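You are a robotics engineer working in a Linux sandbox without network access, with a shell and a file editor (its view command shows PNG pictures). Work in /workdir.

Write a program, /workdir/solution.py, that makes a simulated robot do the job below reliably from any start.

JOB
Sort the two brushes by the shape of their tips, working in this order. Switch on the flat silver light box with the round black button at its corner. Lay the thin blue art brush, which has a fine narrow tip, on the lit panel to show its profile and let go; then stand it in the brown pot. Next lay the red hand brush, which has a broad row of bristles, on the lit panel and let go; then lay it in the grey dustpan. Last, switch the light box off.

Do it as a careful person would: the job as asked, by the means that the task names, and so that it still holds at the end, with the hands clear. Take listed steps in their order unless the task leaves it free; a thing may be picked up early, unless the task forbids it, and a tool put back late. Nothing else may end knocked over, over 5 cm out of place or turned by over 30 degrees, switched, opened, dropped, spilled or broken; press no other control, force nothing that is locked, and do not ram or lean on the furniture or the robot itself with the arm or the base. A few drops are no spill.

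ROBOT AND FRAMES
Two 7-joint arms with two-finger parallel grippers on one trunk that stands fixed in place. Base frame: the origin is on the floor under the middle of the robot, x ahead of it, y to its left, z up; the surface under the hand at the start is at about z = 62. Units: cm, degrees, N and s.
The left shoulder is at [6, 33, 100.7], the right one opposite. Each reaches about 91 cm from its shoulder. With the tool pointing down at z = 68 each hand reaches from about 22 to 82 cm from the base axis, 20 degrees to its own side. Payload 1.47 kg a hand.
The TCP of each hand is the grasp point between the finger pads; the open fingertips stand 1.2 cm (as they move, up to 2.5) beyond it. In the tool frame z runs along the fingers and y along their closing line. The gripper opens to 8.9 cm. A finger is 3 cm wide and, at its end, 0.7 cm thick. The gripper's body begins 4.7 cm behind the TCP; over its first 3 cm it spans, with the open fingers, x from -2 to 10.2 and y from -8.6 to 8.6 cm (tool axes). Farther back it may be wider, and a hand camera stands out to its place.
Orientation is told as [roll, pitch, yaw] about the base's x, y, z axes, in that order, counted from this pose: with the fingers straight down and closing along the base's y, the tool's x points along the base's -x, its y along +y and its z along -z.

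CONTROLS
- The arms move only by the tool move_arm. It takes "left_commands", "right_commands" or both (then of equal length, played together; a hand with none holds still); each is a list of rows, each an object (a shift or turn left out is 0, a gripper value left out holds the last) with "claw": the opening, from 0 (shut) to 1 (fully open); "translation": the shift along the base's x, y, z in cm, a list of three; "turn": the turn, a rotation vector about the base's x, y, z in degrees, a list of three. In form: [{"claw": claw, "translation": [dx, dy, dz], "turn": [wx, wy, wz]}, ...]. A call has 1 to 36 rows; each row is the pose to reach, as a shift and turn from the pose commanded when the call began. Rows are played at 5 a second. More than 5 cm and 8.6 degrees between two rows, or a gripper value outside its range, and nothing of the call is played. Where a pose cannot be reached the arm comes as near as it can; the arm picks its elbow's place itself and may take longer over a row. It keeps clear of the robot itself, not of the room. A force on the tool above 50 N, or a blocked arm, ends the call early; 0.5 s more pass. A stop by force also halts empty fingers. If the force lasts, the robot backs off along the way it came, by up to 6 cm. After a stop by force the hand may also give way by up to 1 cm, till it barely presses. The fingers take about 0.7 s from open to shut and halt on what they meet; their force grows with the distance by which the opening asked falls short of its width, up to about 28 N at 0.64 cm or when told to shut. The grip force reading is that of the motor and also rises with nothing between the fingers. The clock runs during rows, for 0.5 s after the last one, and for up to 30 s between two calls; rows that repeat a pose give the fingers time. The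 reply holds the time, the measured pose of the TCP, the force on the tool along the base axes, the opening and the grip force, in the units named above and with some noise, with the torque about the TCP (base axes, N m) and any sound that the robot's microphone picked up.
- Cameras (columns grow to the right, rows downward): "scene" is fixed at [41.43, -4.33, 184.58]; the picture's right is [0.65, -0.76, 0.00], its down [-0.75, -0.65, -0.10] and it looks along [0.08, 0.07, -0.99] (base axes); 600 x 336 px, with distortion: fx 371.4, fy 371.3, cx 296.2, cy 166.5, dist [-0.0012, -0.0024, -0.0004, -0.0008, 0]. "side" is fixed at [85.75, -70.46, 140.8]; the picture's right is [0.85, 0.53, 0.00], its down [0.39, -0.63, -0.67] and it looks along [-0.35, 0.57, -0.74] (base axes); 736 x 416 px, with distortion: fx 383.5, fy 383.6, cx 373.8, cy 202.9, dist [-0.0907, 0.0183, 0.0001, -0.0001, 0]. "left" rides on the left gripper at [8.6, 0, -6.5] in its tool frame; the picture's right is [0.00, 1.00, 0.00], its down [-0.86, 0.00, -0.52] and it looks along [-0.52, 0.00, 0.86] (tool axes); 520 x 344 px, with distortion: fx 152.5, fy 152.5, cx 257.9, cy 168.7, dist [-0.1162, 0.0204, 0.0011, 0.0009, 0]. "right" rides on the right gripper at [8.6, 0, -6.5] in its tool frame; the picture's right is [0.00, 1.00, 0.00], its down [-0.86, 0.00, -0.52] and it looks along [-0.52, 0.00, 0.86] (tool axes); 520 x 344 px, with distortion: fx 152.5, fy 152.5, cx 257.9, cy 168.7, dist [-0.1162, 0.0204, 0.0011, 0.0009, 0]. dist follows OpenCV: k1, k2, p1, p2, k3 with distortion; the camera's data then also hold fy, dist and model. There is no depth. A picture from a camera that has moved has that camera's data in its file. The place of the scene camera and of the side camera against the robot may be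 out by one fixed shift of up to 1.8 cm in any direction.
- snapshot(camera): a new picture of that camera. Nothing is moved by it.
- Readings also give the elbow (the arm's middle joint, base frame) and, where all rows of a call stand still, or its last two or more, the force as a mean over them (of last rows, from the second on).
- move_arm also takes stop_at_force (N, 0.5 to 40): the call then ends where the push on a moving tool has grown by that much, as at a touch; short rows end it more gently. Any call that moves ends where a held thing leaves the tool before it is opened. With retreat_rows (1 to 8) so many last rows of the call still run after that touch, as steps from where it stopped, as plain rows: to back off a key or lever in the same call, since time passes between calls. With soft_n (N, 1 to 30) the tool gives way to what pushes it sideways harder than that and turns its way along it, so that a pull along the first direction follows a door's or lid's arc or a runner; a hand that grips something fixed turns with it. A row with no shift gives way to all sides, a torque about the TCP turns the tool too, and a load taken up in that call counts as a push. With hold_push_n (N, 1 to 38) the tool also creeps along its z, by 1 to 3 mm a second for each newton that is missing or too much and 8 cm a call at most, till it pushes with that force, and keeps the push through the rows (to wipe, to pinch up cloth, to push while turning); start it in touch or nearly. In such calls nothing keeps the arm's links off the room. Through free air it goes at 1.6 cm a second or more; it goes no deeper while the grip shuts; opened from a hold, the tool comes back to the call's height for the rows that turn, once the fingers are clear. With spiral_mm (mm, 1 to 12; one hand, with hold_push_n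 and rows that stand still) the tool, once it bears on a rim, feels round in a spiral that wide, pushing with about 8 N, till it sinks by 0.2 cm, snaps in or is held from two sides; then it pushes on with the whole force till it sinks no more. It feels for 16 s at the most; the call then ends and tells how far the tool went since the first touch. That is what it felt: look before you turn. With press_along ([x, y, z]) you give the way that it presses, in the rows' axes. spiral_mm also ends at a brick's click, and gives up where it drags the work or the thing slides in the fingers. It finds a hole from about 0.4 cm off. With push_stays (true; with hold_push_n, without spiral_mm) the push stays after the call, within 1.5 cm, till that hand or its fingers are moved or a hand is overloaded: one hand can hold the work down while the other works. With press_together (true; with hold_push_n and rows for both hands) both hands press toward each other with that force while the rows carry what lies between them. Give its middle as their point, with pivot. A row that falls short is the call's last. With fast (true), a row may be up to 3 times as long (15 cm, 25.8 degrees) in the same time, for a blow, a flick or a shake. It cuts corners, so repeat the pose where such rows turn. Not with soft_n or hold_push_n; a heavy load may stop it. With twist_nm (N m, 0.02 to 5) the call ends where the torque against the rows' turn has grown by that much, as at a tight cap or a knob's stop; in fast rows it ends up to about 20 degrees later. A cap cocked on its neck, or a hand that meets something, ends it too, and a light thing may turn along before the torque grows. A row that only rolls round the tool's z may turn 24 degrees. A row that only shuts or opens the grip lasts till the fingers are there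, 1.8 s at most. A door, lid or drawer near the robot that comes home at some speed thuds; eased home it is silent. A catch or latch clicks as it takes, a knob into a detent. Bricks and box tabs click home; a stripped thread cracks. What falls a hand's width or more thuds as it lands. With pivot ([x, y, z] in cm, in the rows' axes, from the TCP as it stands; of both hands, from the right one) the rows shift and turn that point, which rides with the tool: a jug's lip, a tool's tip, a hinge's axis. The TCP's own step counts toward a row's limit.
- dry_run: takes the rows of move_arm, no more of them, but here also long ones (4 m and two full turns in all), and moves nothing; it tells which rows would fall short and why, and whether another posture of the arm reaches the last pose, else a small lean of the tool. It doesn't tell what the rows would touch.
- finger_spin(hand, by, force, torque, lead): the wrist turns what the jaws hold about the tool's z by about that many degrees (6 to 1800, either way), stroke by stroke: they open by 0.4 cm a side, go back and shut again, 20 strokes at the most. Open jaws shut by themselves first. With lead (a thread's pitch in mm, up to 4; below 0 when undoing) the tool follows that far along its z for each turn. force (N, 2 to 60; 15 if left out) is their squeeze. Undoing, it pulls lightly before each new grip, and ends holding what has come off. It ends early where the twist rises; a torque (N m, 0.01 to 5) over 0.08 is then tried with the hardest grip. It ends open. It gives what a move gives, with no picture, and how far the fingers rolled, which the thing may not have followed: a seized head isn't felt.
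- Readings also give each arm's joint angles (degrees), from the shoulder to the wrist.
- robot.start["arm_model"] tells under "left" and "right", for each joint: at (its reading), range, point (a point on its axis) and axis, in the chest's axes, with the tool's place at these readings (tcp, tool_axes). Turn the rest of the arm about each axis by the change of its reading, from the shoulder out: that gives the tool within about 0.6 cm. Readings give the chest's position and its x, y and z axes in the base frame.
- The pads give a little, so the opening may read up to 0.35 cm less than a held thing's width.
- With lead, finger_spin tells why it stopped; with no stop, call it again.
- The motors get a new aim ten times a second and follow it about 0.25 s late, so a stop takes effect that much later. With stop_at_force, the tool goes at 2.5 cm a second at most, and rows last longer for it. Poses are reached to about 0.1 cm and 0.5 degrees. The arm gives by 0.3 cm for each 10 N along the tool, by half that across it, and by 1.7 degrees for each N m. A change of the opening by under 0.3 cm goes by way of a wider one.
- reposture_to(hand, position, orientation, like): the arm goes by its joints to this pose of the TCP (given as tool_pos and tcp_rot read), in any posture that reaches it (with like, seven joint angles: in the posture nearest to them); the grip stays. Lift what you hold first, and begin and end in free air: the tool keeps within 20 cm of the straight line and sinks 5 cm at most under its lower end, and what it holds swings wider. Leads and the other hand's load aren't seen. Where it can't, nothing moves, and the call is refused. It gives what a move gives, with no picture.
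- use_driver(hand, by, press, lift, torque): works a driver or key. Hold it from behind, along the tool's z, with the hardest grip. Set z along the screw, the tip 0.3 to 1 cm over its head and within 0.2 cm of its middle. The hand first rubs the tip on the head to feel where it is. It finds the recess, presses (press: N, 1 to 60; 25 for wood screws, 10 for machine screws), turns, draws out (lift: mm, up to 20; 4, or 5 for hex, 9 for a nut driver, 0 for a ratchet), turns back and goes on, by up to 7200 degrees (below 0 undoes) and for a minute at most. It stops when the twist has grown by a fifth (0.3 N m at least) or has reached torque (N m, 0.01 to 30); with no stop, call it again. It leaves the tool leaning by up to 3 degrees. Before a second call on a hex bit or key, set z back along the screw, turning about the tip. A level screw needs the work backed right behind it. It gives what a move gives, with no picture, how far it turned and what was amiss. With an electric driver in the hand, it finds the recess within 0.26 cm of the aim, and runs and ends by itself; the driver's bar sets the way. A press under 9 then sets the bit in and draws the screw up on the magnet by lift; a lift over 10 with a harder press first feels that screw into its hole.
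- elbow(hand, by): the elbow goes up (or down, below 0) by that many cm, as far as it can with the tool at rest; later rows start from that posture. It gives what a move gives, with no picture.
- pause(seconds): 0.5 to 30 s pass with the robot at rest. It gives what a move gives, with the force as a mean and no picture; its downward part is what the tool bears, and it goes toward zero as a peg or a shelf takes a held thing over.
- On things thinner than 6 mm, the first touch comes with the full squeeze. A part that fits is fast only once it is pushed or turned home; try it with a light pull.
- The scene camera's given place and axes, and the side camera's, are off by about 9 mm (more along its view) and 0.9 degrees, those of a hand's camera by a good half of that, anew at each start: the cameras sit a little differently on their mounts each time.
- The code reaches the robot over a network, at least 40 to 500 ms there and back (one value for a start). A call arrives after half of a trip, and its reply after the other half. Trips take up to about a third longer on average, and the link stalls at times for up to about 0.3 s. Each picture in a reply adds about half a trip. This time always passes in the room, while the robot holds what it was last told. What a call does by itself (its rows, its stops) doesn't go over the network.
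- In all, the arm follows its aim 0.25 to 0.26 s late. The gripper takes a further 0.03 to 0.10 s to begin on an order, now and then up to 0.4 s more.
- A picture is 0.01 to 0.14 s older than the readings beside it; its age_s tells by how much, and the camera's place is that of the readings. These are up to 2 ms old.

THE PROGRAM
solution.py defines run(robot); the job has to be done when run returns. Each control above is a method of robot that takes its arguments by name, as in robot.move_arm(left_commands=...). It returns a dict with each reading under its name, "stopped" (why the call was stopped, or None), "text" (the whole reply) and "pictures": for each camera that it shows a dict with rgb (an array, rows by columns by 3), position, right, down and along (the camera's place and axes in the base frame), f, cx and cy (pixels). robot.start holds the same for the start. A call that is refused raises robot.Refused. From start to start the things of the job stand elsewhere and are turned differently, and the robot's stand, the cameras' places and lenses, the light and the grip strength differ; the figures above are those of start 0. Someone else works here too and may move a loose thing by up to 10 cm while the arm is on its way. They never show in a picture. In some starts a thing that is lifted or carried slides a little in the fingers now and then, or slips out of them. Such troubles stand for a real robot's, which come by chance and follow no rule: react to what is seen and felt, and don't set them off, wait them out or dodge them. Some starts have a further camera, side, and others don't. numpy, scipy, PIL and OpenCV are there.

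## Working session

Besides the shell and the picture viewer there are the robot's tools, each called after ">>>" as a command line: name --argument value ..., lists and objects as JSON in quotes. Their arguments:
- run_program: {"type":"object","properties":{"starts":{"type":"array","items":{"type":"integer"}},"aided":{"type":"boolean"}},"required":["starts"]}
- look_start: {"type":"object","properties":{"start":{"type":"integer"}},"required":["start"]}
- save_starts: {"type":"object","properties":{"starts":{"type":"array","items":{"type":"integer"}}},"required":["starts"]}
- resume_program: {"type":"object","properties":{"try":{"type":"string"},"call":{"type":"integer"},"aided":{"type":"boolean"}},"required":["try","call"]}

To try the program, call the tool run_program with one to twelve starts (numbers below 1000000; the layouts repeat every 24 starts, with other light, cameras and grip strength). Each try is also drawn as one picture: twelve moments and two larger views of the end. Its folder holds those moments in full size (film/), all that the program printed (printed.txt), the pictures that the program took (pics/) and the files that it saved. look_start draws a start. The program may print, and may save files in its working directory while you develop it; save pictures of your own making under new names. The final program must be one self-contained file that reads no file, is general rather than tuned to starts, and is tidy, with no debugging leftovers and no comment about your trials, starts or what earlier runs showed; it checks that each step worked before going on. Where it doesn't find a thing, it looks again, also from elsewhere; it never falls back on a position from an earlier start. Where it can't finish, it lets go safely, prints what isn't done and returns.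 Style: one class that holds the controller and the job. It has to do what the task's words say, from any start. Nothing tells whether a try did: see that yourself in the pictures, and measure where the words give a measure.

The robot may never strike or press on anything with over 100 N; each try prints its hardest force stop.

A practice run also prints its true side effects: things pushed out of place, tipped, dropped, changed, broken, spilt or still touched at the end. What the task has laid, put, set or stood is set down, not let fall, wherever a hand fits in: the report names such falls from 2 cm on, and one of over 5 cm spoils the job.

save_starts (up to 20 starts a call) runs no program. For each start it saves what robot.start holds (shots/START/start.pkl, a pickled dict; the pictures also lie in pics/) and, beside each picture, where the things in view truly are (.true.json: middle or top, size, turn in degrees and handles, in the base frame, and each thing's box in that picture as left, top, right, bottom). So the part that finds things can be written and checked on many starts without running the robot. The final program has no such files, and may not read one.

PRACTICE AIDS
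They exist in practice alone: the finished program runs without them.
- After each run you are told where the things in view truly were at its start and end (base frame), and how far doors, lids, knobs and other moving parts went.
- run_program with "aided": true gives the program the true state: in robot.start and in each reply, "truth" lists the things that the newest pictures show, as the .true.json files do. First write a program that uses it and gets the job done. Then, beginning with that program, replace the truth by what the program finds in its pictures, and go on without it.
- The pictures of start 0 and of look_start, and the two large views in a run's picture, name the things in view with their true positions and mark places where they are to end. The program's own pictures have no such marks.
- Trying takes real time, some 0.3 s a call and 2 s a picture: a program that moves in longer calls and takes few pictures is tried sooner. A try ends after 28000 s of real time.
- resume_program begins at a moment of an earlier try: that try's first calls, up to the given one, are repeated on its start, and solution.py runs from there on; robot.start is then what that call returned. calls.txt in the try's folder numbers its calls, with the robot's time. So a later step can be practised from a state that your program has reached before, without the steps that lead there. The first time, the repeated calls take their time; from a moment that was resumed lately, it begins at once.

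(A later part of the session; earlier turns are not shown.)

```bash
cd /workdir; cat src/60_job.py
```

```text
    # ------------------------------------------------------------------ looking about

    def survey(self):
        """Find the light box, the desk, the lamp and the things to sort."""
        for turn in (0, 40, -80):
            for hand in HANDS if turn else ():
                self.shift(hand, self.pose(hand) + [0, 0, 0, turn, 0])
            pictures = {camera: self.snapshot(camera) for camera in CAMERAS}
            for hand in HANDS:
                self.calibrate(hand, [pictures[hand]])
            views = [self.make_view(camera, pictures[camera]) for camera in CAMERAS]
            if self.notice(views, "light box"):
                break
        else:
            raise RuntimeError("the light box was not found")
        self.things["desk"] = self.fit_desk(views)
        for name in MOVABLE:
            self.notice(views, name, any_form=False)
        for inward in (24, 8):
            for hand in HANDS:
                self.straighten(hand)
                self.travel(hand, self.rest_pose(hand, inward, 14))
            views = [self.look(camera) for camera in CAMERAS]
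            if self.find_lamp(views):
                break
        for name in MOVABLE:
            self.notice(views, name, least_share=0.97, any_form=False)
        for name in MOVABLE:
            self.locate(name)

    def overlook(self, place):
        """Pictures of a place on the desk from a free hand above it or, with no place, of the whole desk."""
        if place is None:
            for hand in HANDS:
                self.rest(hand)
            return [self.look(camera) for camera in CAMERAS]
        poses = np.array([[*(place[:2] - back * self.heading(yaw)[:2]), DESK_Z + height, yaw, tilt]
                          for back, height, tilt in ((4, 22, 0), (4, 27, 0), (12, 22, 20))
                          for yaw in range(0, 360, 30)])
        cost, pose, hand = min([(*self.easiest(hand, poses), hand) for hand in HANDS], key=lambda plan: plan[0])
        if cost > TOO_COSTLY:
            return []
        self.reach(hand, pose, FULL_OPENING)
        return [self.look(hand)]

    def search(self, name):
        """Find a thing anywhere on the desk: round its last place, from above, and part by part."""
        last = [self.things[name]] if name in self.things else []
        parts = self.to_base(self.things["desk"], self.grid([-16, 12], [-30, 0, 30], 0))
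        for place in [*last, None, *parts]:
            self.doubt[name] = np.inf
            if not self.notice(self.overlook(place), name):
                continue
            if self.doubt[name] < (2.0 if name == "light box" else 1.2):
                return
            self.doubt[name] = np.inf
            if self.notice(self.overlook(self.things[name]), name, 13):
                return
        raise RuntimeError(f"the {name} was not found")

    def locate(self, name, doubt=99.0):
        """Search for a thing, with empty hands, unless its place is known this well."""
        if self.doubt.get(name, np.inf) > doubt:
            self.lay_aside()
            self.search(name)

    def overlooked(self, name):
        """Whether a thing has been found again just where a close look missed it."""
        return self.near(self.things[name], self.missed, 1.5, 8)

    def glance(self, hand, name):
        """Take a picture from a hand at work on a thing, and note what stands round that."""
        view = self.look(hand)
        for other in MOVABLE:
            if other != name and other not in self.handled:
                self.notice([view], other, 12, 0.97, any_form=False)
        return view

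    def close_look(self, hand, name):
        """Find a thing afresh from a hand near it; returns the picture."""
        view = self.glance(hand, name)
        self.doubt[name] = np.inf
        if not self.notice([view], name, 13, 0.25 if name == "dustpan" else 0.45):
            self.missed = self.things[name]
            self.shunned[hand].append((self.pose(hand), 4))
            raise RuntimeError(f"the {name} is no longer where it was")
        return view

    def glow(self, view):
        """How bright the panel looks, beside the desk and in itself."""
        points = PANEL_MIDDLE + self.grid(np.linspace(-10, 10, 15), np.linspace(-16, 16, 21), 0)
        level, tone, seen = self.sample(view, self.to_base(self.things["light box"], points), "level", "tone", "seen")
        if seen.mean() < 0.1:
            raise RuntimeError("the panel is out of sight")
        return np.median((tone.mean(1) + level / 250)[seen > 0.9])

    def panel_has_moved(self, view):
        """Whether the picture shows the lit panel to be off its known place."""
        shifts = self.grid(np.arange(-10, 11), np.arange(-10, 11), 0, [-15, 0, 15])
        poses = self.compose(self.things["light box"], shifts + [PANEL_MIDDLE[0], 0, 0, 0])
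        score, share = self.agreement(view, self.shapes["lit panel"][-1], poses)
        fit = score / np.maximum(share, 0.4)
        return fit.max() > fit[np.abs(shifts).max(1) <= 2].max() + 0.15

    def between_fingers(self, hand, name):
        """Whether a brush still lies where the open fingers have come down."""
        if self.overlooked(name):
            return True
        expected, view = self.things[name], self.look(hand)
        least_score, *_, parts = self.shapes[self.form[name]]
        poses = self.compose(expected, self.grid([-1, 0, 1], np.linspace(-0.8, 0.8, 9), 0, np.linspace(-3, 3, 5)))
        score, share = self.agreement(view, parts, poses)
        there = (score > (least_score - 0.07) * share).any()
        if there and name == "art brush":
            poses, fits = self.art_brush_fits(view, poses[score.argmax()])
            there = any(self.near(pose, expected, 1.5, 10) for pose in poses[fits > fits.max() - 0.05])
        if not there:
            self.missed = expected
        return there

    def lies_within(self, name, target):
        """Whether a brush, as last seen, lies on the panel or in the dustpan."""
        brush, place = self.things[name], self.things[target]
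        local = np.append(self.to_local(place, brush[:3]), brush[3] - place[3])
        if target == "dustpan":
            return (np.abs(local[:3] - PAN_MIDDLE) < 8).all()
        return self.panel_margin(name, local) > -0.5

    def out_of_balance(self, hand):
        """Whether the wrist feels the hand brush to be held far from where it should be."""
        across = self.heading(self.pose(hand)[3] - self.grasp[3] + 90)
        lever = 100 * across @ self.readings[hand + "_torque"] / HAND_WEIGHT
        return abs(HAND_BALANCE - lever - self.grasp[0]) > 4.5

    # ------------------------------------------------------------------ the job

    def switch(self, on):
        """Press the button with shut fingers, and see that the panel changes as wanted."""
        def presses():
            button = self.to_base(self.things["light box"], BUTTON)
            return self.backed_off(self.grid(*button, np.arange(0, 360, 15), 0), self.finger_reach(0))

        if self.shining == on:
            return
        self.locate("light box")
        plans = []
        for hand in HANDS:
            cost = self.pose_cost(hand, presses(), 0, ["light box"]) + self.detour(hand, self.pose(hand), presses())
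            cost += 0.01 * np.abs(self.wrap(presses()[:, 3] - self.things["light box"][3] - 40))
            plans.append((cost.min(), hand, cost.argmin()))
        _, hand, best = min(plans)
        self.reach(hand, self.backed_off(presses()[best], HOVER + 6), 0)
        view = self.glance(hand, "light box")
        expected = self.to_base(self.things["light box"], BUTTON)
        button = self.match(view, "button", expected, 5.0)
        if not button or button[1] < 0.6:
            self.doubt["light box"] = np.inf
            raise RuntimeError("the button was not found")
        self.things["light box"][:2] += button[0][:2] - expected[:2]
        before, press = self.glow(view), presses()[best]
        self.shift(hand, self.backed_off(press, 3))
        self.creep(hand, self.backed_off(press, -0.7), 5.0)
        self.withdraw(hand, self.backed_off(press, HOVER + 6))
        change = self.glow(self.look(hand)) - before
        if abs(change) > 0.2:
            self.shining = change > 0
        if self.shining != on:
            raise RuntimeError("the light box did not switch")

    def approach(self, name, target):
        """Bring a hand above a brush in a way that suits the target; returns the hand, its grasp and its skew."""
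        for slack in (1.5, 2.0, 3.0, 3.0):
            cost, hand, grasp, skew = self.plan_grasp(name, target)
            if cost > 2 * TOO_COSTLY:
                self.doubt[name] = np.inf
                raise RuntimeError(f"no way to take the {name}")
            form, planned = self.form[name], self.taking_pose(name, grasp, skew)
            self.reach(hand, self.backed_off(planned, HOVER), self.jaws(name, skew))
            self.close_look(hand, name)
            if self.form[name] == form and self.near(self.taking_pose(name, grasp, skew), planned, slack, 8):
                return hand, grasp, skew
        raise RuntimeError(f"the {name} was not seen to lie still")

    def grip(self, name, target):
        """Shut the fingers on a brush where it lies; tells whether they were in line with it."""
        hand, grasp, skew = self.approach(name, target)
        pose = self.taking_pose(name, grasp, skew)
        self.shunned[hand].append((self.pose(hand), 1.5))  # till it has worked
        self.shift(hand, self.backed_off(pose, HOVER - 3))
        self.creep(hand, pose - [0, 0, 0.3 * (name == "art brush" and not skew), 0, 0], 2.5)
        if self.pose(hand)[2] > pose[2] + 0.6 or not self.between_fingers(hand, name):
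            self.doubt[name] = np.inf
            raise RuntimeError(f"the {name} is not between the fingers")
        self.set_jaws(hand, 0, 2)
        self.holder, self.held, self.grasp = hand, name, grasp
        self.handled.add(name)
        self.check_hold()
        self.shunned[hand].pop()
        return not skew

    def pick(self, name, target):
        """Take a brush up; one that lies badly for the target is first laid anew, or turned where it lies."""
        self.locate(name)
        self.locate(target, 2.0)
        if self.form[name] == "standing brush":
            raise RuntimeError(f"the {name} stands in the pot before its time")
        if target != "light box" and self.lies_badly(name):
            self.lay(name, "light box")
        if not self.grip(name, target):
            self.release()
            self.grip(name, target)
        hand, pose = self.holder, self.pose(self.holder)
        self.withdraw(hand, pose + [0, 0, 4, 0, 0])
        if name == "hand brush" and self.out_of_balance(hand):
            self.set_down(pose)
            self.release()
            self.doubt[name] = np.inf
            raise RuntimeError(f"the {name} was taken by its end")

    def bring(self, name, target):
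        """Carry a brush to just above the target; returns the tool pose at which to set it down."""
        self.locate(target)
        if not self.held:
            self.pick(name, target)
        hand = self.holder
        for _ in range(4):
            cost, pose = self.plan_ending(target)
            if cost > 2 * TOO_COSTLY:
                raise RuntimeError(f"no way to bring the {name} to the {target}")
            planned = self.things[target]
            outlook = hover = pose + [0, 0, POT_HEIGHT + 3 if target == "pot" else 8, 0, 0]
            if target == "pot":  # from straight above, it is out of the camera's sight
                steps = [(-back, aside, 0, 0, hover[4] - less)
                         for back, less in ((12, 0), (7, 15), (2, 30)) for aside in (0, -7, 7)]
                outlook = self.easiest(hand, self.compose(hover, steps))[1]
            self.reach(hand, outlook)
            if target == "light box" or self.form[name] == "brush on its back":  # its bristles blind the camera
                return pose
            if not self.overlooked(target):
                self.close_look(hand, target)
            if self.near(self.things[target], planned, 1.5, 5):
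                change = np.append(self.things[target][:3] - planned[:3], [0, 0])
                self.shift(hand, hover + change - [0, 0, 1, 0, 0])
                return pose + change
        raise RuntimeError(f"the {target} was not seen to stand still")

    def set_down(self, pose):
        """Lower the held brush until it is borne; returns how far above the given pose that was."""
        hand = self.holder
        if not self.creep(hand, pose - [0, 0, 0.6, 0, 0], 2.0):
            self.creep(hand, pose - [0, 0, 1.8, 0, 0], 2.0)
        elif self.pose(hand)[2] > pose[2] + 0.8:
            self.creep(hand, pose, 4.0)  # levels a brush that hangs askew
        return self.pose(hand)[2] - pose[2]

    def release(self):
        hand = self.holder
        self.set_jaws(hand, self.jaws(self.let_go()), 3)
        self.withdraw(hand, self.backed_off(self.pose(hand), HOVER))

    def start_afresh(self, target):
        """After a bad fit at the target, lay the brush back on the panel so as to take it anew."""
        name = self.held
        self.withdraw(self.holder)
        self.lay(name, "light box")
        self.doubt[target] = np.inf
        raise RuntimeError(f"the {name} did not go into the {target}")

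    def lay(self, name, target):
        """Lay a brush on the panel or in the dustpan, let go, and see that it lies there."""
        pose = self.bring(name, target)
        hand = self.holder
        if self.set_down(pose) > 2.0 and target == "dustpan":
            self.start_afresh(target)
        self.release()
        view = self.close_look(hand, name)
        if target == "dustpan":
            self.notice([view], target, 12)
        elif self.panel_has_moved(view):
            self.search(target)
        if not self.lies_within(name, target):
            raise RuntimeError(f"the {name} does not lie well within the {target}")

    def stand(self, name, target):
        """Stand the art brush in the pot, tip up, let go, and see that it stands there."""
        if not self.held:
            self.locate(name)
            if self.form[name] == "standing brush":
                return
        pose = self.bring(name, target)
        hand = self.holder
        if self.set_down(pose) > 5.0:
            self.start_afresh(target)
        pot = self.spot(self.look(hand), target, target, 6, 0.5)
        if not pot or not self.near(pot[0], self.things[target], 3.2):
            raise RuntimeError(f"the {name} has come down beside the {target}")
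        self.release()
        self.close_look(hand, name)
        if self.form[name] != "standing brush":
            raise RuntimeError(f"the {name} does not stand in the {target}")

    def lay_aside(self):
        """Put a brush that is still held down on the panel."""
        if self.held:
            self.lay(self.held, "light box")

    def put_down(self):
        """Lower a brush that is still held onto whatever lies under the hand, and let go."""
        if self.held:
            pose = self.pose(self.holder)
            self.creep(self.holder, [*pose[:2], DESK_Z + self.grasp[2] - 1, *pose[3:]], 2.0)
            self.release()

    def persist(self, step, *arguments):
        """Try a step several times, from clear poses; tells whether it came off."""
        for _ in range(8):
            try:
                for hand in HANDS:
                    self.withdraw(hand)
                step(*arguments)
                return True
            except (RuntimeError, ValueError, self.robot.Refused) as trouble:
                print("Setback:", trouble)
        return False

    def run(self):
        """Do the steps in their order; whatever comes of them, end with empty hands at rest."""
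        steps = [("find the things", self.survey),
                 ("switch the light box on", self.switch, True),
                 ("lay the art brush on the lit panel", self.lay, "art brush", "light box"),
                 ("stand the art brush in the pot", self.stand, "art brush", "pot"),
                 ("lay the hand brush on the lit panel", self.lay, "hand brush", "light box"),
                 ("lay the hand brush in the dustpan", self.lay, "hand brush", "dustpan"),
                 ("switch the light box off", self.switch, False)]
        while steps and self.persist(*steps[0][1:]):
            steps.pop(0)
        if "desk" in self.things:
            if not self.persist(self.lay_aside):
                self.persist(self.put_down)
            if len(steps) > 1 and self.shining and self.persist(*steps[-1][1:]):
                steps.pop()
            for hand in HANDS:
                self.persist(self.rest, hand)
        print("Not done: " + "; ".join(step[0] for step in steps) if steps else "The job is done.")


def run(robot):
    BrushSorter(robot).run()
```

```bash
cd /workdir; grep -v '^$' runs/035_start19/printed.txt | cut -c1-220 | sed -n 120,175p; cat mm.py | head -30; ls runs/035_start19/pics | head -40
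```

```text
#62 move l t170 p[50.8, 40.28, 88.48] r[0.2, -43.8, 74.8] F[-0.2, -0.4, -1.5] w0.01 q[40, 4, -33, 135, -57, 52, -57] stopped in row 3 (left hand): the held thing left the tool; the commanded pose is now the measured one 
Setback: the art brush is not in the fingers
#63 elbo l t171 p[50.8, 40.26, 88.56] r[0.0, -43.7, 75.0] F[-0.1, 0.2, -0.4] w0.01 q[40, 4, -33, 135, -57, 52, -57]  heard: thud
#64 move l t174 p[48.06, 34.0, 89.04] r[-0.5, 0.2, 60.1] F[0.7, -0.9, -0.3] w8.86 q[40, -5, -41, 134, -4, 49, -119] 
#65 snap left
   art brush: False [50.  37.5 62.  74.8]  dinf sc [0, 0] 
#66 elbo l t176 p[48.06, 34.0, 89.05] r[-0.4, 0.2, 60.1] F[0.5, 0.1, -0.4] w8.86 q[40, -5, -41, 134, -4, 49, -119] 
#67 move l t179 p[45.01, 32.36, 109.78] r[-0.2, 0.1, 27.2] F[-0.1, -0.6, 0.5] w8.86 q[46, -22, -36, 112, -12, 86, -140] 
#68 repo l t181 p[44.99, 32.36, 109.8] r[0.0, 0.0, 27.2] F[0.2, 0.0, 0.0] w8.86 q[0, -17, 1, 113, 0, 84, -152] 
#69 snap scene
#70 snap left
#71 snap right
   art brush: False [50.  37.5 62.  74.8]  dinf sc [(0.3, 1.0), 0, 0, 0, (0.62, 1.0), 0] 
#72 move r t186 p[52.61, -25.84, 89.0] r[-0.1, 0.2, -30.1] F[-0.3, 0.7, 0.7] w8.87 q[9, 6, -1, 123, 0, 51, -141] 
#73 snap right
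   art brush: False [50.  37.5 62.  74.8]  dinf sc [0, 0] 
#74 move r t190 p[53.09, 4.33, 84.05] r[-0.1, 0.2, -30.1] F[0.7, 0.8, -0.6] w8.87 q[30, 33, 10, 93, -6, 54, -108] 
#75 snap right
   art brush: False [50.  37.5 62.  74.8]  dinf sc [0, 0] 
#76 move r t195 p[44.93, -33.57, 109.85] r[0.1, 0.1, -29.0] F[-0.2, 0.4, 0.6] w8.87 q[6, -17, -6, 113, -2, 84, -150] 
#77 move l t198 p[46.51, 26.24, 83.98] r[-0.3, -19.9, 29.9] F[-0.3, 0.2, 0.6] w8.86 q[-1, -5, 13, 151, -33, 22, -109] 
#78 snap left
   art brush: False [50.  37.5 62.  74.8]  dinf sc [0, 0] 
#79 move l t202 p[45.07, 32.39, 109.68] r[-0.1, -0.1, 27.2] F[0.9, -0.3, -0.4] w8.86 q[6, -17, -4, 113, -1, 84, -151] 
#80 move r t207 p[73.66, -22.16, 84.01] r[-0.1, -19.8, -30.2] F[0.5, 0.5, 0.4] w8.87 q[12, 40, 0, 86, -20, 41, -124] 
#81 snap right
   art brush: False [50.  37.5 62.  74.8]  dinf sc [0, 0] 
#82 move r t210 p[72.48, 1.82, 84.03] r[-0.2, -19.8, -0.2] F[-0.3, 0.9, -0.1] w8.87 q[24, 54, 10, 64, -24, 48, -137] 
#83 snap right
   art brush: False [50.  37.5 62.  74.8]  dinf sc [0, 0] 
   art brush: False [50.  37.5 62.  74.8]  dinf sc [] 
Setback: the art brush was not found
#84 move r t216 p[45.04, -33.61, 109.72] r[-0.1, -0.1, -28.9] F[-0.8, 0.9, 0.8] w8.87 q[0, -17, -1, 113, 0, 84, -152] 
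#85 move l t219 p[43.98, 27.05, 84.01] r[0.1, -19.7, 60.0] F[1.4, 0.0, -0.7] w8.86 q[4, -6, 12, 148, -31, 36, -79] 
#86 snap left
   art brush: False [50.  37.5 62.  74.8]  dinf sc [0, 0] 
#87 move l t223 p[44.98, 32.45, 109.72] r[-0.2, -0.1, 27.3] F[0.9, 0.4, -0.9] w8.86 q[3, -17, -2, 113, 0, 84, -151] 
#88 snap scene
#89 snap left
#90 snap right
   art brush: False [50.  37.5 62.  74.8]  dinf sc [(0.29, 1.0), 0, 0, 0, (0.62, 1.0), 0] 
#91 move r t228 p[52.55, -25.87, 89.01] r[-0.1, 0.0, -29.9] F[0.1, -1.4, 0.3] w8.87 q[5, 6, 4, 124, -1, 51, -141] 
#92 snap right
   art brush: False [50.  37.5 62.  74.8]  dinf sc [0, 0] 
#93 move r t233 p[53.06, 4.18, 83.98] r[-0.2, 0.2, -30.1] F[-0.5, -0.6, -1.1] w8.87 q[28, 33, 13, 93, -8, 55, -106] 
#94 snap right
   art brush: False [50.  37.5 62.  74.8]  dinf sc [0, 0] 
#95 move r t238 p[45.04, -33.65, 109.73] r[0.2, 0.1, -29.1] F[0.4, -0.5, 0.3] w8.87 q[2, -17, -3, 113, -1, 84, -151] 
#96 move l t241 p[46.55, 26.2, 83.87] r[0.0, -19.8, 30.0] F[-0.1, 0.3, -0.5] w8.86 q[2, -5, 10, 151, -34, 22, -108] 
#97 snap left
   art brush: False [50.  37.5 62.  74.8]  dinf sc [0, 0] 
#98 move l t245 p[45.01, 32.38, 109.74] r[-0.1, 0.1, 27.1] F[0.5, -0.5, -0.6] w8.86 q[8, -17, -6, 113, -2, 84, -150] 
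#99 move r t249 p[73.63, -22.26, 84.11] r[0.0, -19.7, -30.2] F[0.6, -0.3, 0.7] w8.87 q[12, 40, 0, 86, -20, 41, -124] 
#100 snap right
   art brush: False [50.  37.5 62.  74.8]  dinf sc [0, 0] 
#101 move r t253 p[72.42, 1.86, 84.01] r[0.1, -19.9, -0.4] F[0.0, 1.0, -1.0] w8.87 q[25, 53, 9, 64, -23, 47, -137] 
# montage by run:call
import sys; from rp import *; from mont import mont
ims=[];labs=[]
for a in sys.argv[2:]:
    run,calls=a.split(':'); calls=[int(c) for c in calls.split(',')]
    for e in shots(run):
        if e['call'] in calls: ims.append(cv2.resize(cv2.imread(e['file']),(520,344))); labs.append(f"{run[4:]} #{e['call']} {e['camera']}")
cv2.imwrite('v/a.jpg',mont(ims,int(sys.argv[1]),labs),[1,88])
000_left.json
000_left.png
000_right.json
000_right.png
000_scene.json
000_scene.png
000_side.json
000_side.png
001_scene.json
001_scene.png
002_left.json
002_left.png
003_right.json
003_right.png
009_scene.json
009_scene.png
010_left.json
010_left.png
011_right.json
011_right.png
017_left.json
017_left.png
022_left.json
022_left.png
025_left.json
025_left.png
030_right.json
030_right.png
034_right.json
034_right.png
044_right.json
044_right.png
051_left.json
051_left.png
055_left.json
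055_left.png
060_left.json
060_left.png
063_left.json
063_left.png
```

```bash
cd /workdir; cat src/10_head.py src/20_arm.py
```

```text
"""Sort two brushes by the shape of their tips, showing each on a light box first.

Units are cm and degrees in the base frame. A tool pose is [x, y, z, yaw, tilt]: yaw is the
heading that the hand camera faces, and a positive tilt swings the fingers toward it.
A thing's pose is [x, y, z of what it rests on, yaw].
"""
from contextlib import suppress

import cv2
import numpy as np
from scipy.spatial.transform import Rotation

HANDS = ("left", "right")
CAMERAS = ("scene", *HANDS)
SIDE = {"left": 1, "right": -1}
DESK_Z = 62.0
DESK_HALF = np.array([34.75, 48.5])
FULL_OPENING = 8.9
TOOL_DOWN = np.diag([-1.0, 1.0, -1.0])
FINGERTIPS = np.array([[1.5, -4.8, 0.93], [1.5, 4.8, 0.93]])  # as the hand camera sees them, open
# Balls that fill an arm's links: a joint, a radius, and shifts from that joint along the last five axes.
LINK_BALLS = np.array([
    (1, 8.0, 0, 0, 0, 0, 0), (1, 8.0, -10, 0, 0, 0, 0), (1, 7.0, -20, 0, 0, 0, 0), (2, 7.0, 0, 0, 0, 0, 0),
    (3, 6.5, 0, 0, 0, 0, 0), (3, 6.5, 0, 7.5, 0, 0, 0), (4, 7.0, 0, 5, 30, 0, 0), (4, 6.5, 0, 0, 24, 0, 0),
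    (4, 6.0, 0, 0, 16, 2, 0), (4, 5.0, 0, 0, 8, 8, 0), (5, 5.5, 0, 0, 0, 7.5, 0), (5, 6.0, 0, 0, 0, 0, 0),
    (6, 6.0, 0, 0, 0, 0, 9)])
FLIPPED = -15.0  # the sixth joint's angle below which the wrist is bent over backward, which shortens the reach
WOOD_TONE = np.array([4.89, 4.72, 4.565])  # log colour of the desk under neutral light

BOX_HEIGHT = 2.2
BOX_HALF = np.array([16.0, 21.0])
BUTTON = np.array([-14.0, -16.5, 2.4])  # in the light box's frame
PANEL_MIDDLE = np.array([0.9, 0.0, BOX_HEIGHT])
PANEL_HALF = np.array([12.6, 18.5])
POT_RADIUS, POT_HEIGHT, POT_FLOOR = 3.8, 8.5, 0.7
PAN_FLOOR = 0.3
ART_HALF, ART_RADIUS = 11.25, 0.45  # the art brush's x points to its tip
ART_PROFILE = np.array([  # along it, over shaft, ferrule and hairs: how blue it looks, and how dark
    [-11.6, -10.8, -5.0, 2.0, 4.6, 5.3, 7.7, 8.5, 10.0, 11.5],
    [0.0, 0.15, 0.55, 0.85, 0.7, 0.2, 0.15, -0.25, -0.25, 0.0],
    [0.0, 0.2, 0.5, 0.7, 0.6, 0.3, 0.25, 0.6, 0.5, 0.0]])
PAN_MIDDLE = np.array([3.7, 0.0, PAN_FLOOR])  # the dustpan's x points to its lip
HAND_WEIGHT, HAND_BALANCE = 2.3, 3.7  # the hand brush's weight in N, and where along it that acts
ON_SIDE = {"brush on its left": 1, "brush on its right": -1}  # the hand brush on a side: where its back faces in y
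LEAN = 12.0  # of the art brush as it is let go in the pot

# What to keep clear of: the margin wanted, and blocks (middle, half sizes, rounding) in the thing's frame.
SOLIDS = {
    "robot": (4.0, [(0, 0, 37, 15, 46, 37, 0)]),
    "desk": (6.0, [(0, 97, 50, 200, 40, 150, 0), (76, 0, 50, 40, 200, 150, 0),  # the walls of its corner
                   (0, -101, 0, 200, 40, 18, 0), (-90, -101, 0, 50, 40, 45, 0)]),  # the bench beside it
    "light box": (1.5, [(0, 0, 1.1, 16, 21, 1.1, 0)]),
    "pot": (2.0, [(0, 0, 4.25, 0, 0, 4.25, POT_RADIUS)]),
    "dustpan": (2.0, [(-3.9, 0, 2.9, 0.8, 12.2, 2.9, 0), (-10.6, 0, 5.5, 6.6, 1.3, 1, 0)]
                + [(x, y, top / 2, 2.2, 0.4, top / 2, 0) for y in (-11.8, 11.8)
                   for x, top in ((-2, 5.5), (2.4, 5.2), (6.8, 3.4), (11.2, 1.6))]),
    "art brush": (1.0, [(0, 0, ART_RADIUS, ART_HALF, ART_RADIUS, ART_RADIUS, 0)]),
    "standing brush": (3.0, [(0, 0, 12, 0, 0, 12, 11)]),
    "hand brush": (2.0, [(6.3, 0, 3.9, 7.9, 1.8, 3.9, 0), (-7.8, 0, 6.5, 6.4, 1.2, 1.2, 0)]),  # x to its head
    "brush on its back": (2.0, [(6.3, 0, 3.4, 7.9, 1.8, 3.4, 0), (-7.8, 0, 1.2, 6.4, 1.2, 1.2, 0)]),
    **{form: (2.0, [(6.3, 0, 1.8, 7.9, 3.0, 1.8, 0), (-7.8, 3.7 * back, 3.0, 6.4, 1.0, 0.6, 0)])
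       for form, back in ON_SIDE.items()},
}
FORMS = {"light box": ("light box", "lit panel"), "art brush": ("art brush", "standing brush"),
         "hand brush": ("hand brush", "brush on its back", *ON_SIDE)}
TOO_COSTLY = 14.0
MOVABLE = ("pot", "dustpan", "hand brush", "art brush")
HOME = {"art brush": "pot", "hand brush": "dustpan"}
WIDTH = {"art brush": 0.9, "hand brush": 3.6, "brush on its back": 3.6, **dict.fromkeys(ON_SIDE, 6.0)}
TIP_HEIGHTS = {"art brush": [0.12], "hand brush": [3.8], "brush on its back": [1.0, 2.5],
               **dict.fromkeys(ON_SIDE, [0.7, 2.5])}  # of the fingers above a brush's support, the best first
SKEWS = {"art brush": (0, -25, 25, -45, 45), "hand brush": (0, -15, 15, -30, 30),
         "brush on its back": (0, -25, 25)}
FINGER_CORNER = 1.3
HOVER = 12.0


class BrushSorter:
    """Finds the things with the cameras, plans on a model of the arms, and does the job."""

    def __init__(self, robot):
        self.robot = robot
        self.readings = dict(robot.start)
        self.arms = {hand: self.arm_model(hand) for hand in HANDS}
        self.aim = {hand: self.measured(hand) for hand in HANDS}  # the pose last commanded
        self.shapes = self.make_shapes()
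        self.solids = dict(SOLIDS)
        self.camera_shift = {hand: np.zeros(3) for hand in HANDS}
        self.wood = {}
        self.rays = {}
        self.things = {"robot": np.zeros(4)}  # poses
        self.doubt = {}  # how far each pose may be out
        self.form = {}  # how a brush lies, as a key of the shapes and solids
        self.holder = None
        self.held = None
        self.grasp = None  # the tool's pose in the held thing's frame
        self.way_back = {}  # for a hand that is down at its work, the clear pose that it came from
        self.shunned = {hand: [] for hand in HANDS}  # tool poses that led to nothing, each with a cost
        self.missed = np.zeros(4)  # where a close look last failed to show a thing
        self.handled = set()
        self.shining = False

    # ------------------------------------------------------------------ geometry

    @staticmethod
    def ramp(value, low, high):
        return np.clip((value - low) / (high - low), 0.0, 1.0)

    @staticmethod
    def wrap(angle):
        return (angle + 180.0) % 360.0 - 180.0

    @classmethod
    def near(cls, pose, other, distance, angle=180):
        return np.linalg.norm(pose[:3] - other[:3]) < distance and abs(cls.wrap(pose[3] - other[3])) <= angle

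    @staticmethod
    def grid(*axes):
        return np.stack(np.meshgrid(*axes, indexing="ij"), -1).reshape(-1, len(axes)).astype(float)

    @staticmethod
    def heading(yaw):
        angle = np.radians(yaw)
        return np.stack([np.cos(angle), np.sin(angle), np.zeros_like(angle)], -1)

    @staticmethod
    def to_base(pose, point):
        """Points of a thing's frame in the base frame."""
        pose, point = np.asarray(pose), np.asarray(point)
        cos, sin = np.cos(np.radians(pose[..., 3])), np.sin(np.radians(pose[..., 3]))
        return np.stack([pose[..., 0] + cos * point[..., 0] - sin * point[..., 1],
                         pose[..., 1] + sin * point[..., 0] + cos * point[..., 1],
                         pose[..., 2] + point[..., 2]], -1)

    @staticmethod
    def to_local(pose, point):
        """Points of the base frame in a thing's frame."""
        cos, sin = np.cos(np.radians(pose[3])), np.sin(np.radians(pose[3]))
        return (np.asarray(point) - pose[:3]) @ np.array([[cos, -sin, 0], [sin, cos, 0], [0, 0, 1]])

    @classmethod
    def compose(cls, pose, inner):
        """A thing's or tool's pose, given in another thing's frame, in the base frame."""
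        pose, inner = np.asarray(pose, float), np.asarray(inner, float)
        place = cls.to_base(pose, inner)
        rest = np.broadcast_to(inner[..., 3:], place.shape[:-1] + inner[..., 3:].shape[-1:]).copy()
        rest[..., 0] += pose[..., 3]
        return np.concatenate([place, rest], -1)

    @classmethod
    def held_pose(cls, tool, grasp):
        """The pose of a thing that a tool at this pose holds with this grasp."""
        pose = np.zeros_like(tool[..., :4])
        pose[..., 3] = tool[..., 3] - grasp[..., 3]
        pose[..., :3] = tool[..., :3] - cls.to_base(pose, grasp)
        return pose

    @classmethod
    def backed_off(cls, pose, distance):
        """Tool poses drawn back along the fingers."""
        pose = np.array(pose, float)
        pose[..., :3] -= distance * cls.tool_axes(pose)[..., 2]
        return pose

    @classmethod
    def tool_axes(cls, pose):
        """The tool's x, y and z as columns."""
        pose = np.asarray(pose, float)
        ahead, tilt = cls.heading(pose[..., 3]), np.radians(pose[..., 4:5])
        up = np.array([0.0, 0.0, 1.0])
        x = -np.cos(tilt) * ahead - np.sin(tilt) * up
        z = np.sin(tilt) * ahead - np.cos(tilt) * up
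        return np.stack([x, np.cross(z, x), z], -1)

    # ------------------------------------------------------------------ model of the arms

    def arm_model(self, hand):
        """An arm's joints and tool in the base frame, at the model's own joint angles."""
        model = self.robot.start["arm_model"][hand]
        chest = np.array(self.readings["chest position"])
        turn = np.array(self.readings["chest axes"])
        axes = np.array(model["axis"]) @ turn
        return {"at": np.array(model["at"]), "range": np.array(model["range"]),
                "points": np.array(model["point"]) @ turn + chest,
                "axes": axes / np.linalg.norm(axes, axis=1, keepdims=True),
                "tcp": np.array(model["tcp"]) @ turn + chest,
                "tool": (np.array(model["tool_axes"]) @ turn).T}

    def joints(self, hand):
        return np.array(self.readings[hand + "_joint angles"])

    def opening(self, hand):
        return self.readings[hand + "_width"]

    def measured(self, hand):
        """The TCP's place and axes."""
        turn = Rotation.from_euler("xyz", self.readings[hand + "_tcp_rot"], degrees=True)
        return np.array(self.readings[hand + "_tool_pos"]), turn.as_matrix() @ TOOL_DOWN

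    def pose(self, hand):
        _, pitch, yaw = self.readings[hand + "_tcp_rot"]
        pose = np.array([*self.readings[hand + "_tool_pos"], yaw, -pitch])
        return self.wound(hand, pose, self.joints(hand)[6])

    def azimuth(self, hand, pose):
        offset = pose[..., :2] - self.arms[hand]["points"][1, :2]
        return np.degrees(np.arctan2(offset[..., 1], offset[..., 0]))

    def wound(self, hand, pose, wrist=0.0):
        """Poses with yaw counted as the last joint winds, so that a steady turn keeps off its stops."""
        pose = np.array(pose, float)
        middle = self.azimuth(hand, pose) + SIDE[hand] * (wrist + 180)
        pose[..., 3] = middle + self.wrap(pose[..., 3] - middle)
        return pose

    def chain(self, hand, joints):
        """TCP, tool axes, and each joint's point and axis, for rows of joint angles."""
        arm = self.arms[hand]
        turn = np.tile(np.eye(3), (len(joints), 1, 1))
        shift = np.zeros((len(joints), 3))
        points, axes = [], []
        for point, axis, angle in zip(arm["points"], arm["axes"], np.radians(joints - arm["at"]).T):
            points.append(turn @ point + shift)
            axes.append(turn @ axis)
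            cross = np.cross(np.eye(3), axis)
            angle = angle[:, None, None]
            turn = turn @ (np.eye(3) + np.sin(angle) * cross + (1 - np.cos(angle)) * (cross @ cross))
            shift = points[-1] - turn @ point
        return turn @ arm["tcp"] + shift, turn @ arm["tool"], np.stack(points, 1), np.stack(axes, 1)

    def follow(self, hand, joints, paths, swivel=1.0):
        """Joint angles and misses along tool paths [path, step, 5], by least joint motion.

        That is how the arm itself moves; with swivel 0 the third joint is held still.
        """
        joints = np.tile(joints, (len(paths), 1)) if joints.ndim == 1 else joints
        ease = np.array([1, 1, swivel, 1, 1, 1, 1])
        trail, misses = [], []
        for goal in paths.transpose(1, 0, 2):
            goal_axes = self.tool_axes(goal)
            for _ in range(2):
                tcp, tool, points, axes = self.chain(hand, joints)
                twist = np.cross(tool, goal_axes, axis=1).sum(2) / 2
                error = np.hstack([goal[:, :3] - tcp, 30 * twist])
                rates = np.concatenate([np.cross(axes, tcp[:, None] - points), 30 * axes], 2) * ease[:, None]
                normal = rates.transpose(0, 2, 1) @ rates + np.eye(6)
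                step = np.degrees(rates @ np.linalg.solve(normal, error[..., None]))[..., 0] * ease
                joints = joints + step / np.maximum(1, np.abs(step).max(1, keepdims=True) / 25)
            trail.append(joints)
            misses.append(np.linalg.norm(error, axis=1))
        return np.stack(trail, 1), np.stack(misses, 1)

    def posture(self, hand, poses):
        """Joint angles and misses for rows of tool poses, with the elbow straight above the arm."""
        azimuth = self.azimuth(hand, poses)
        joints = np.tile([0.0, 25, 0, 105, 0, 50, 0], (len(poses), 1))
        joints[:, 0] = -SIDE[hand] * azimuth
        joints[:, 6] = self.wrap(SIDE[hand] * (poses[:, 3] - azimuth) - 180)
        trail, misses = self.follow(hand, joints, np.repeat(poses[:, None], 4, 1), swivel=0.0)
        return trail[:, -1], misses[:, -1]

    @staticmethod
    def finger_reach(opening):
        """How far the fingertips stand beyond the TCP."""
        return np.sqrt(5.5 ** 2 - (opening / 2 - 0.9) ** 2) - 3.0

    def hand_balls(self, opening):
        """Balls [x, y, z, radius] that fill the gripper and its camera, in the tool frame."""
        tip, inner = self.finger_reach(opening), opening / 2
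        finger = [(x, inner + 0.4, tip - 0.6, 0.55) for x in (-1, 0, 1)]
        finger += [(x, inner + 0.6, tip - back, 0.75) for x in (-0.8, 0.8) for back in (1.6, 2.7)]
        finger += [(x, inner + 1.1, tip - 4.1, 1.1) for x in (-0.6, 0.6)]
        finger += [(0, inner + 2.5, tip - 6.1, 1.4), (0, 0.77 * inner + 4.1, -0.5 * inner - 4.7, 1.3)]
        half = finger + [(x, y, -5.8, 1.45) for x in (-1, 1) for y in (1.2, 3.6)] + [(0, 2.4, -10.0, 3.8)]
        body = [(0, 0, -15, 4.6), (-5, 0, -12, 3.6), (0, 0, -20, 5.0),
                (5, 0, -13, 2.0), (7, 0, -10.5, 1.8), (8.6, 0, -7.3, 2.6)]
        return np.array(half + [(x, -y, z, r) for x, y, z, r in half] + body)

    def arm_balls(self, hand, joints, carried):
        """Balls [row, ball, 4] that fill the arm's links, followed by those riding on the tool."""
        tcp, tool, points, axes = self.chain(hand, joints)
        links = points[:, LINK_BALLS[:, 0].astype(int)] + SIDE[hand] * LINK_BALLS[:, 2:] @ axes[:, 2:]
        riding = tcp[:, None] + carried[:, :3] @ tool.transpose(0, 2, 1)
        middles, radii = np.concatenate([links, riding], 1), np.append(LINK_BALLS[:, 1], carried[:, 3])
        return np.dstack([middles, np.broadcast_to(radii, middles.shape[:2])])

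    def thing_balls(self, name):
        """Balls that fill a brush, in its own frame."""
        balls = []
        for block in self.solids[self.form.get(name, name)][1]:
            middle, half = np.array(block[:3]), np.array(block[3:6])
            radius = half.min()
            spans = [np.linspace(-h, h, 1 + int(np.ceil(h))) for h in half - radius]
            balls.append(self.grid(*spans, radius) + [*middle, 0])
        return np.vstack(balls)

    def carried_balls(self, hand):
        """What the hand holds and the gripper itself, in the tool frame."""
        balls = self.hand_balls(self.opening(hand))
        if hand != self.holder:
            return balls
        load = self.thing_balls(self.held)
        load[:, :3] = (load[:, :3] - self.grasp[:3]) @ self.tool_axes(self.grasp)
        return np.vstack([load, balls])

    def present_balls(self, hand):
        return self.arm_balls(hand, self.joints(hand)[None], self.carried_balls(hand))[0]
```

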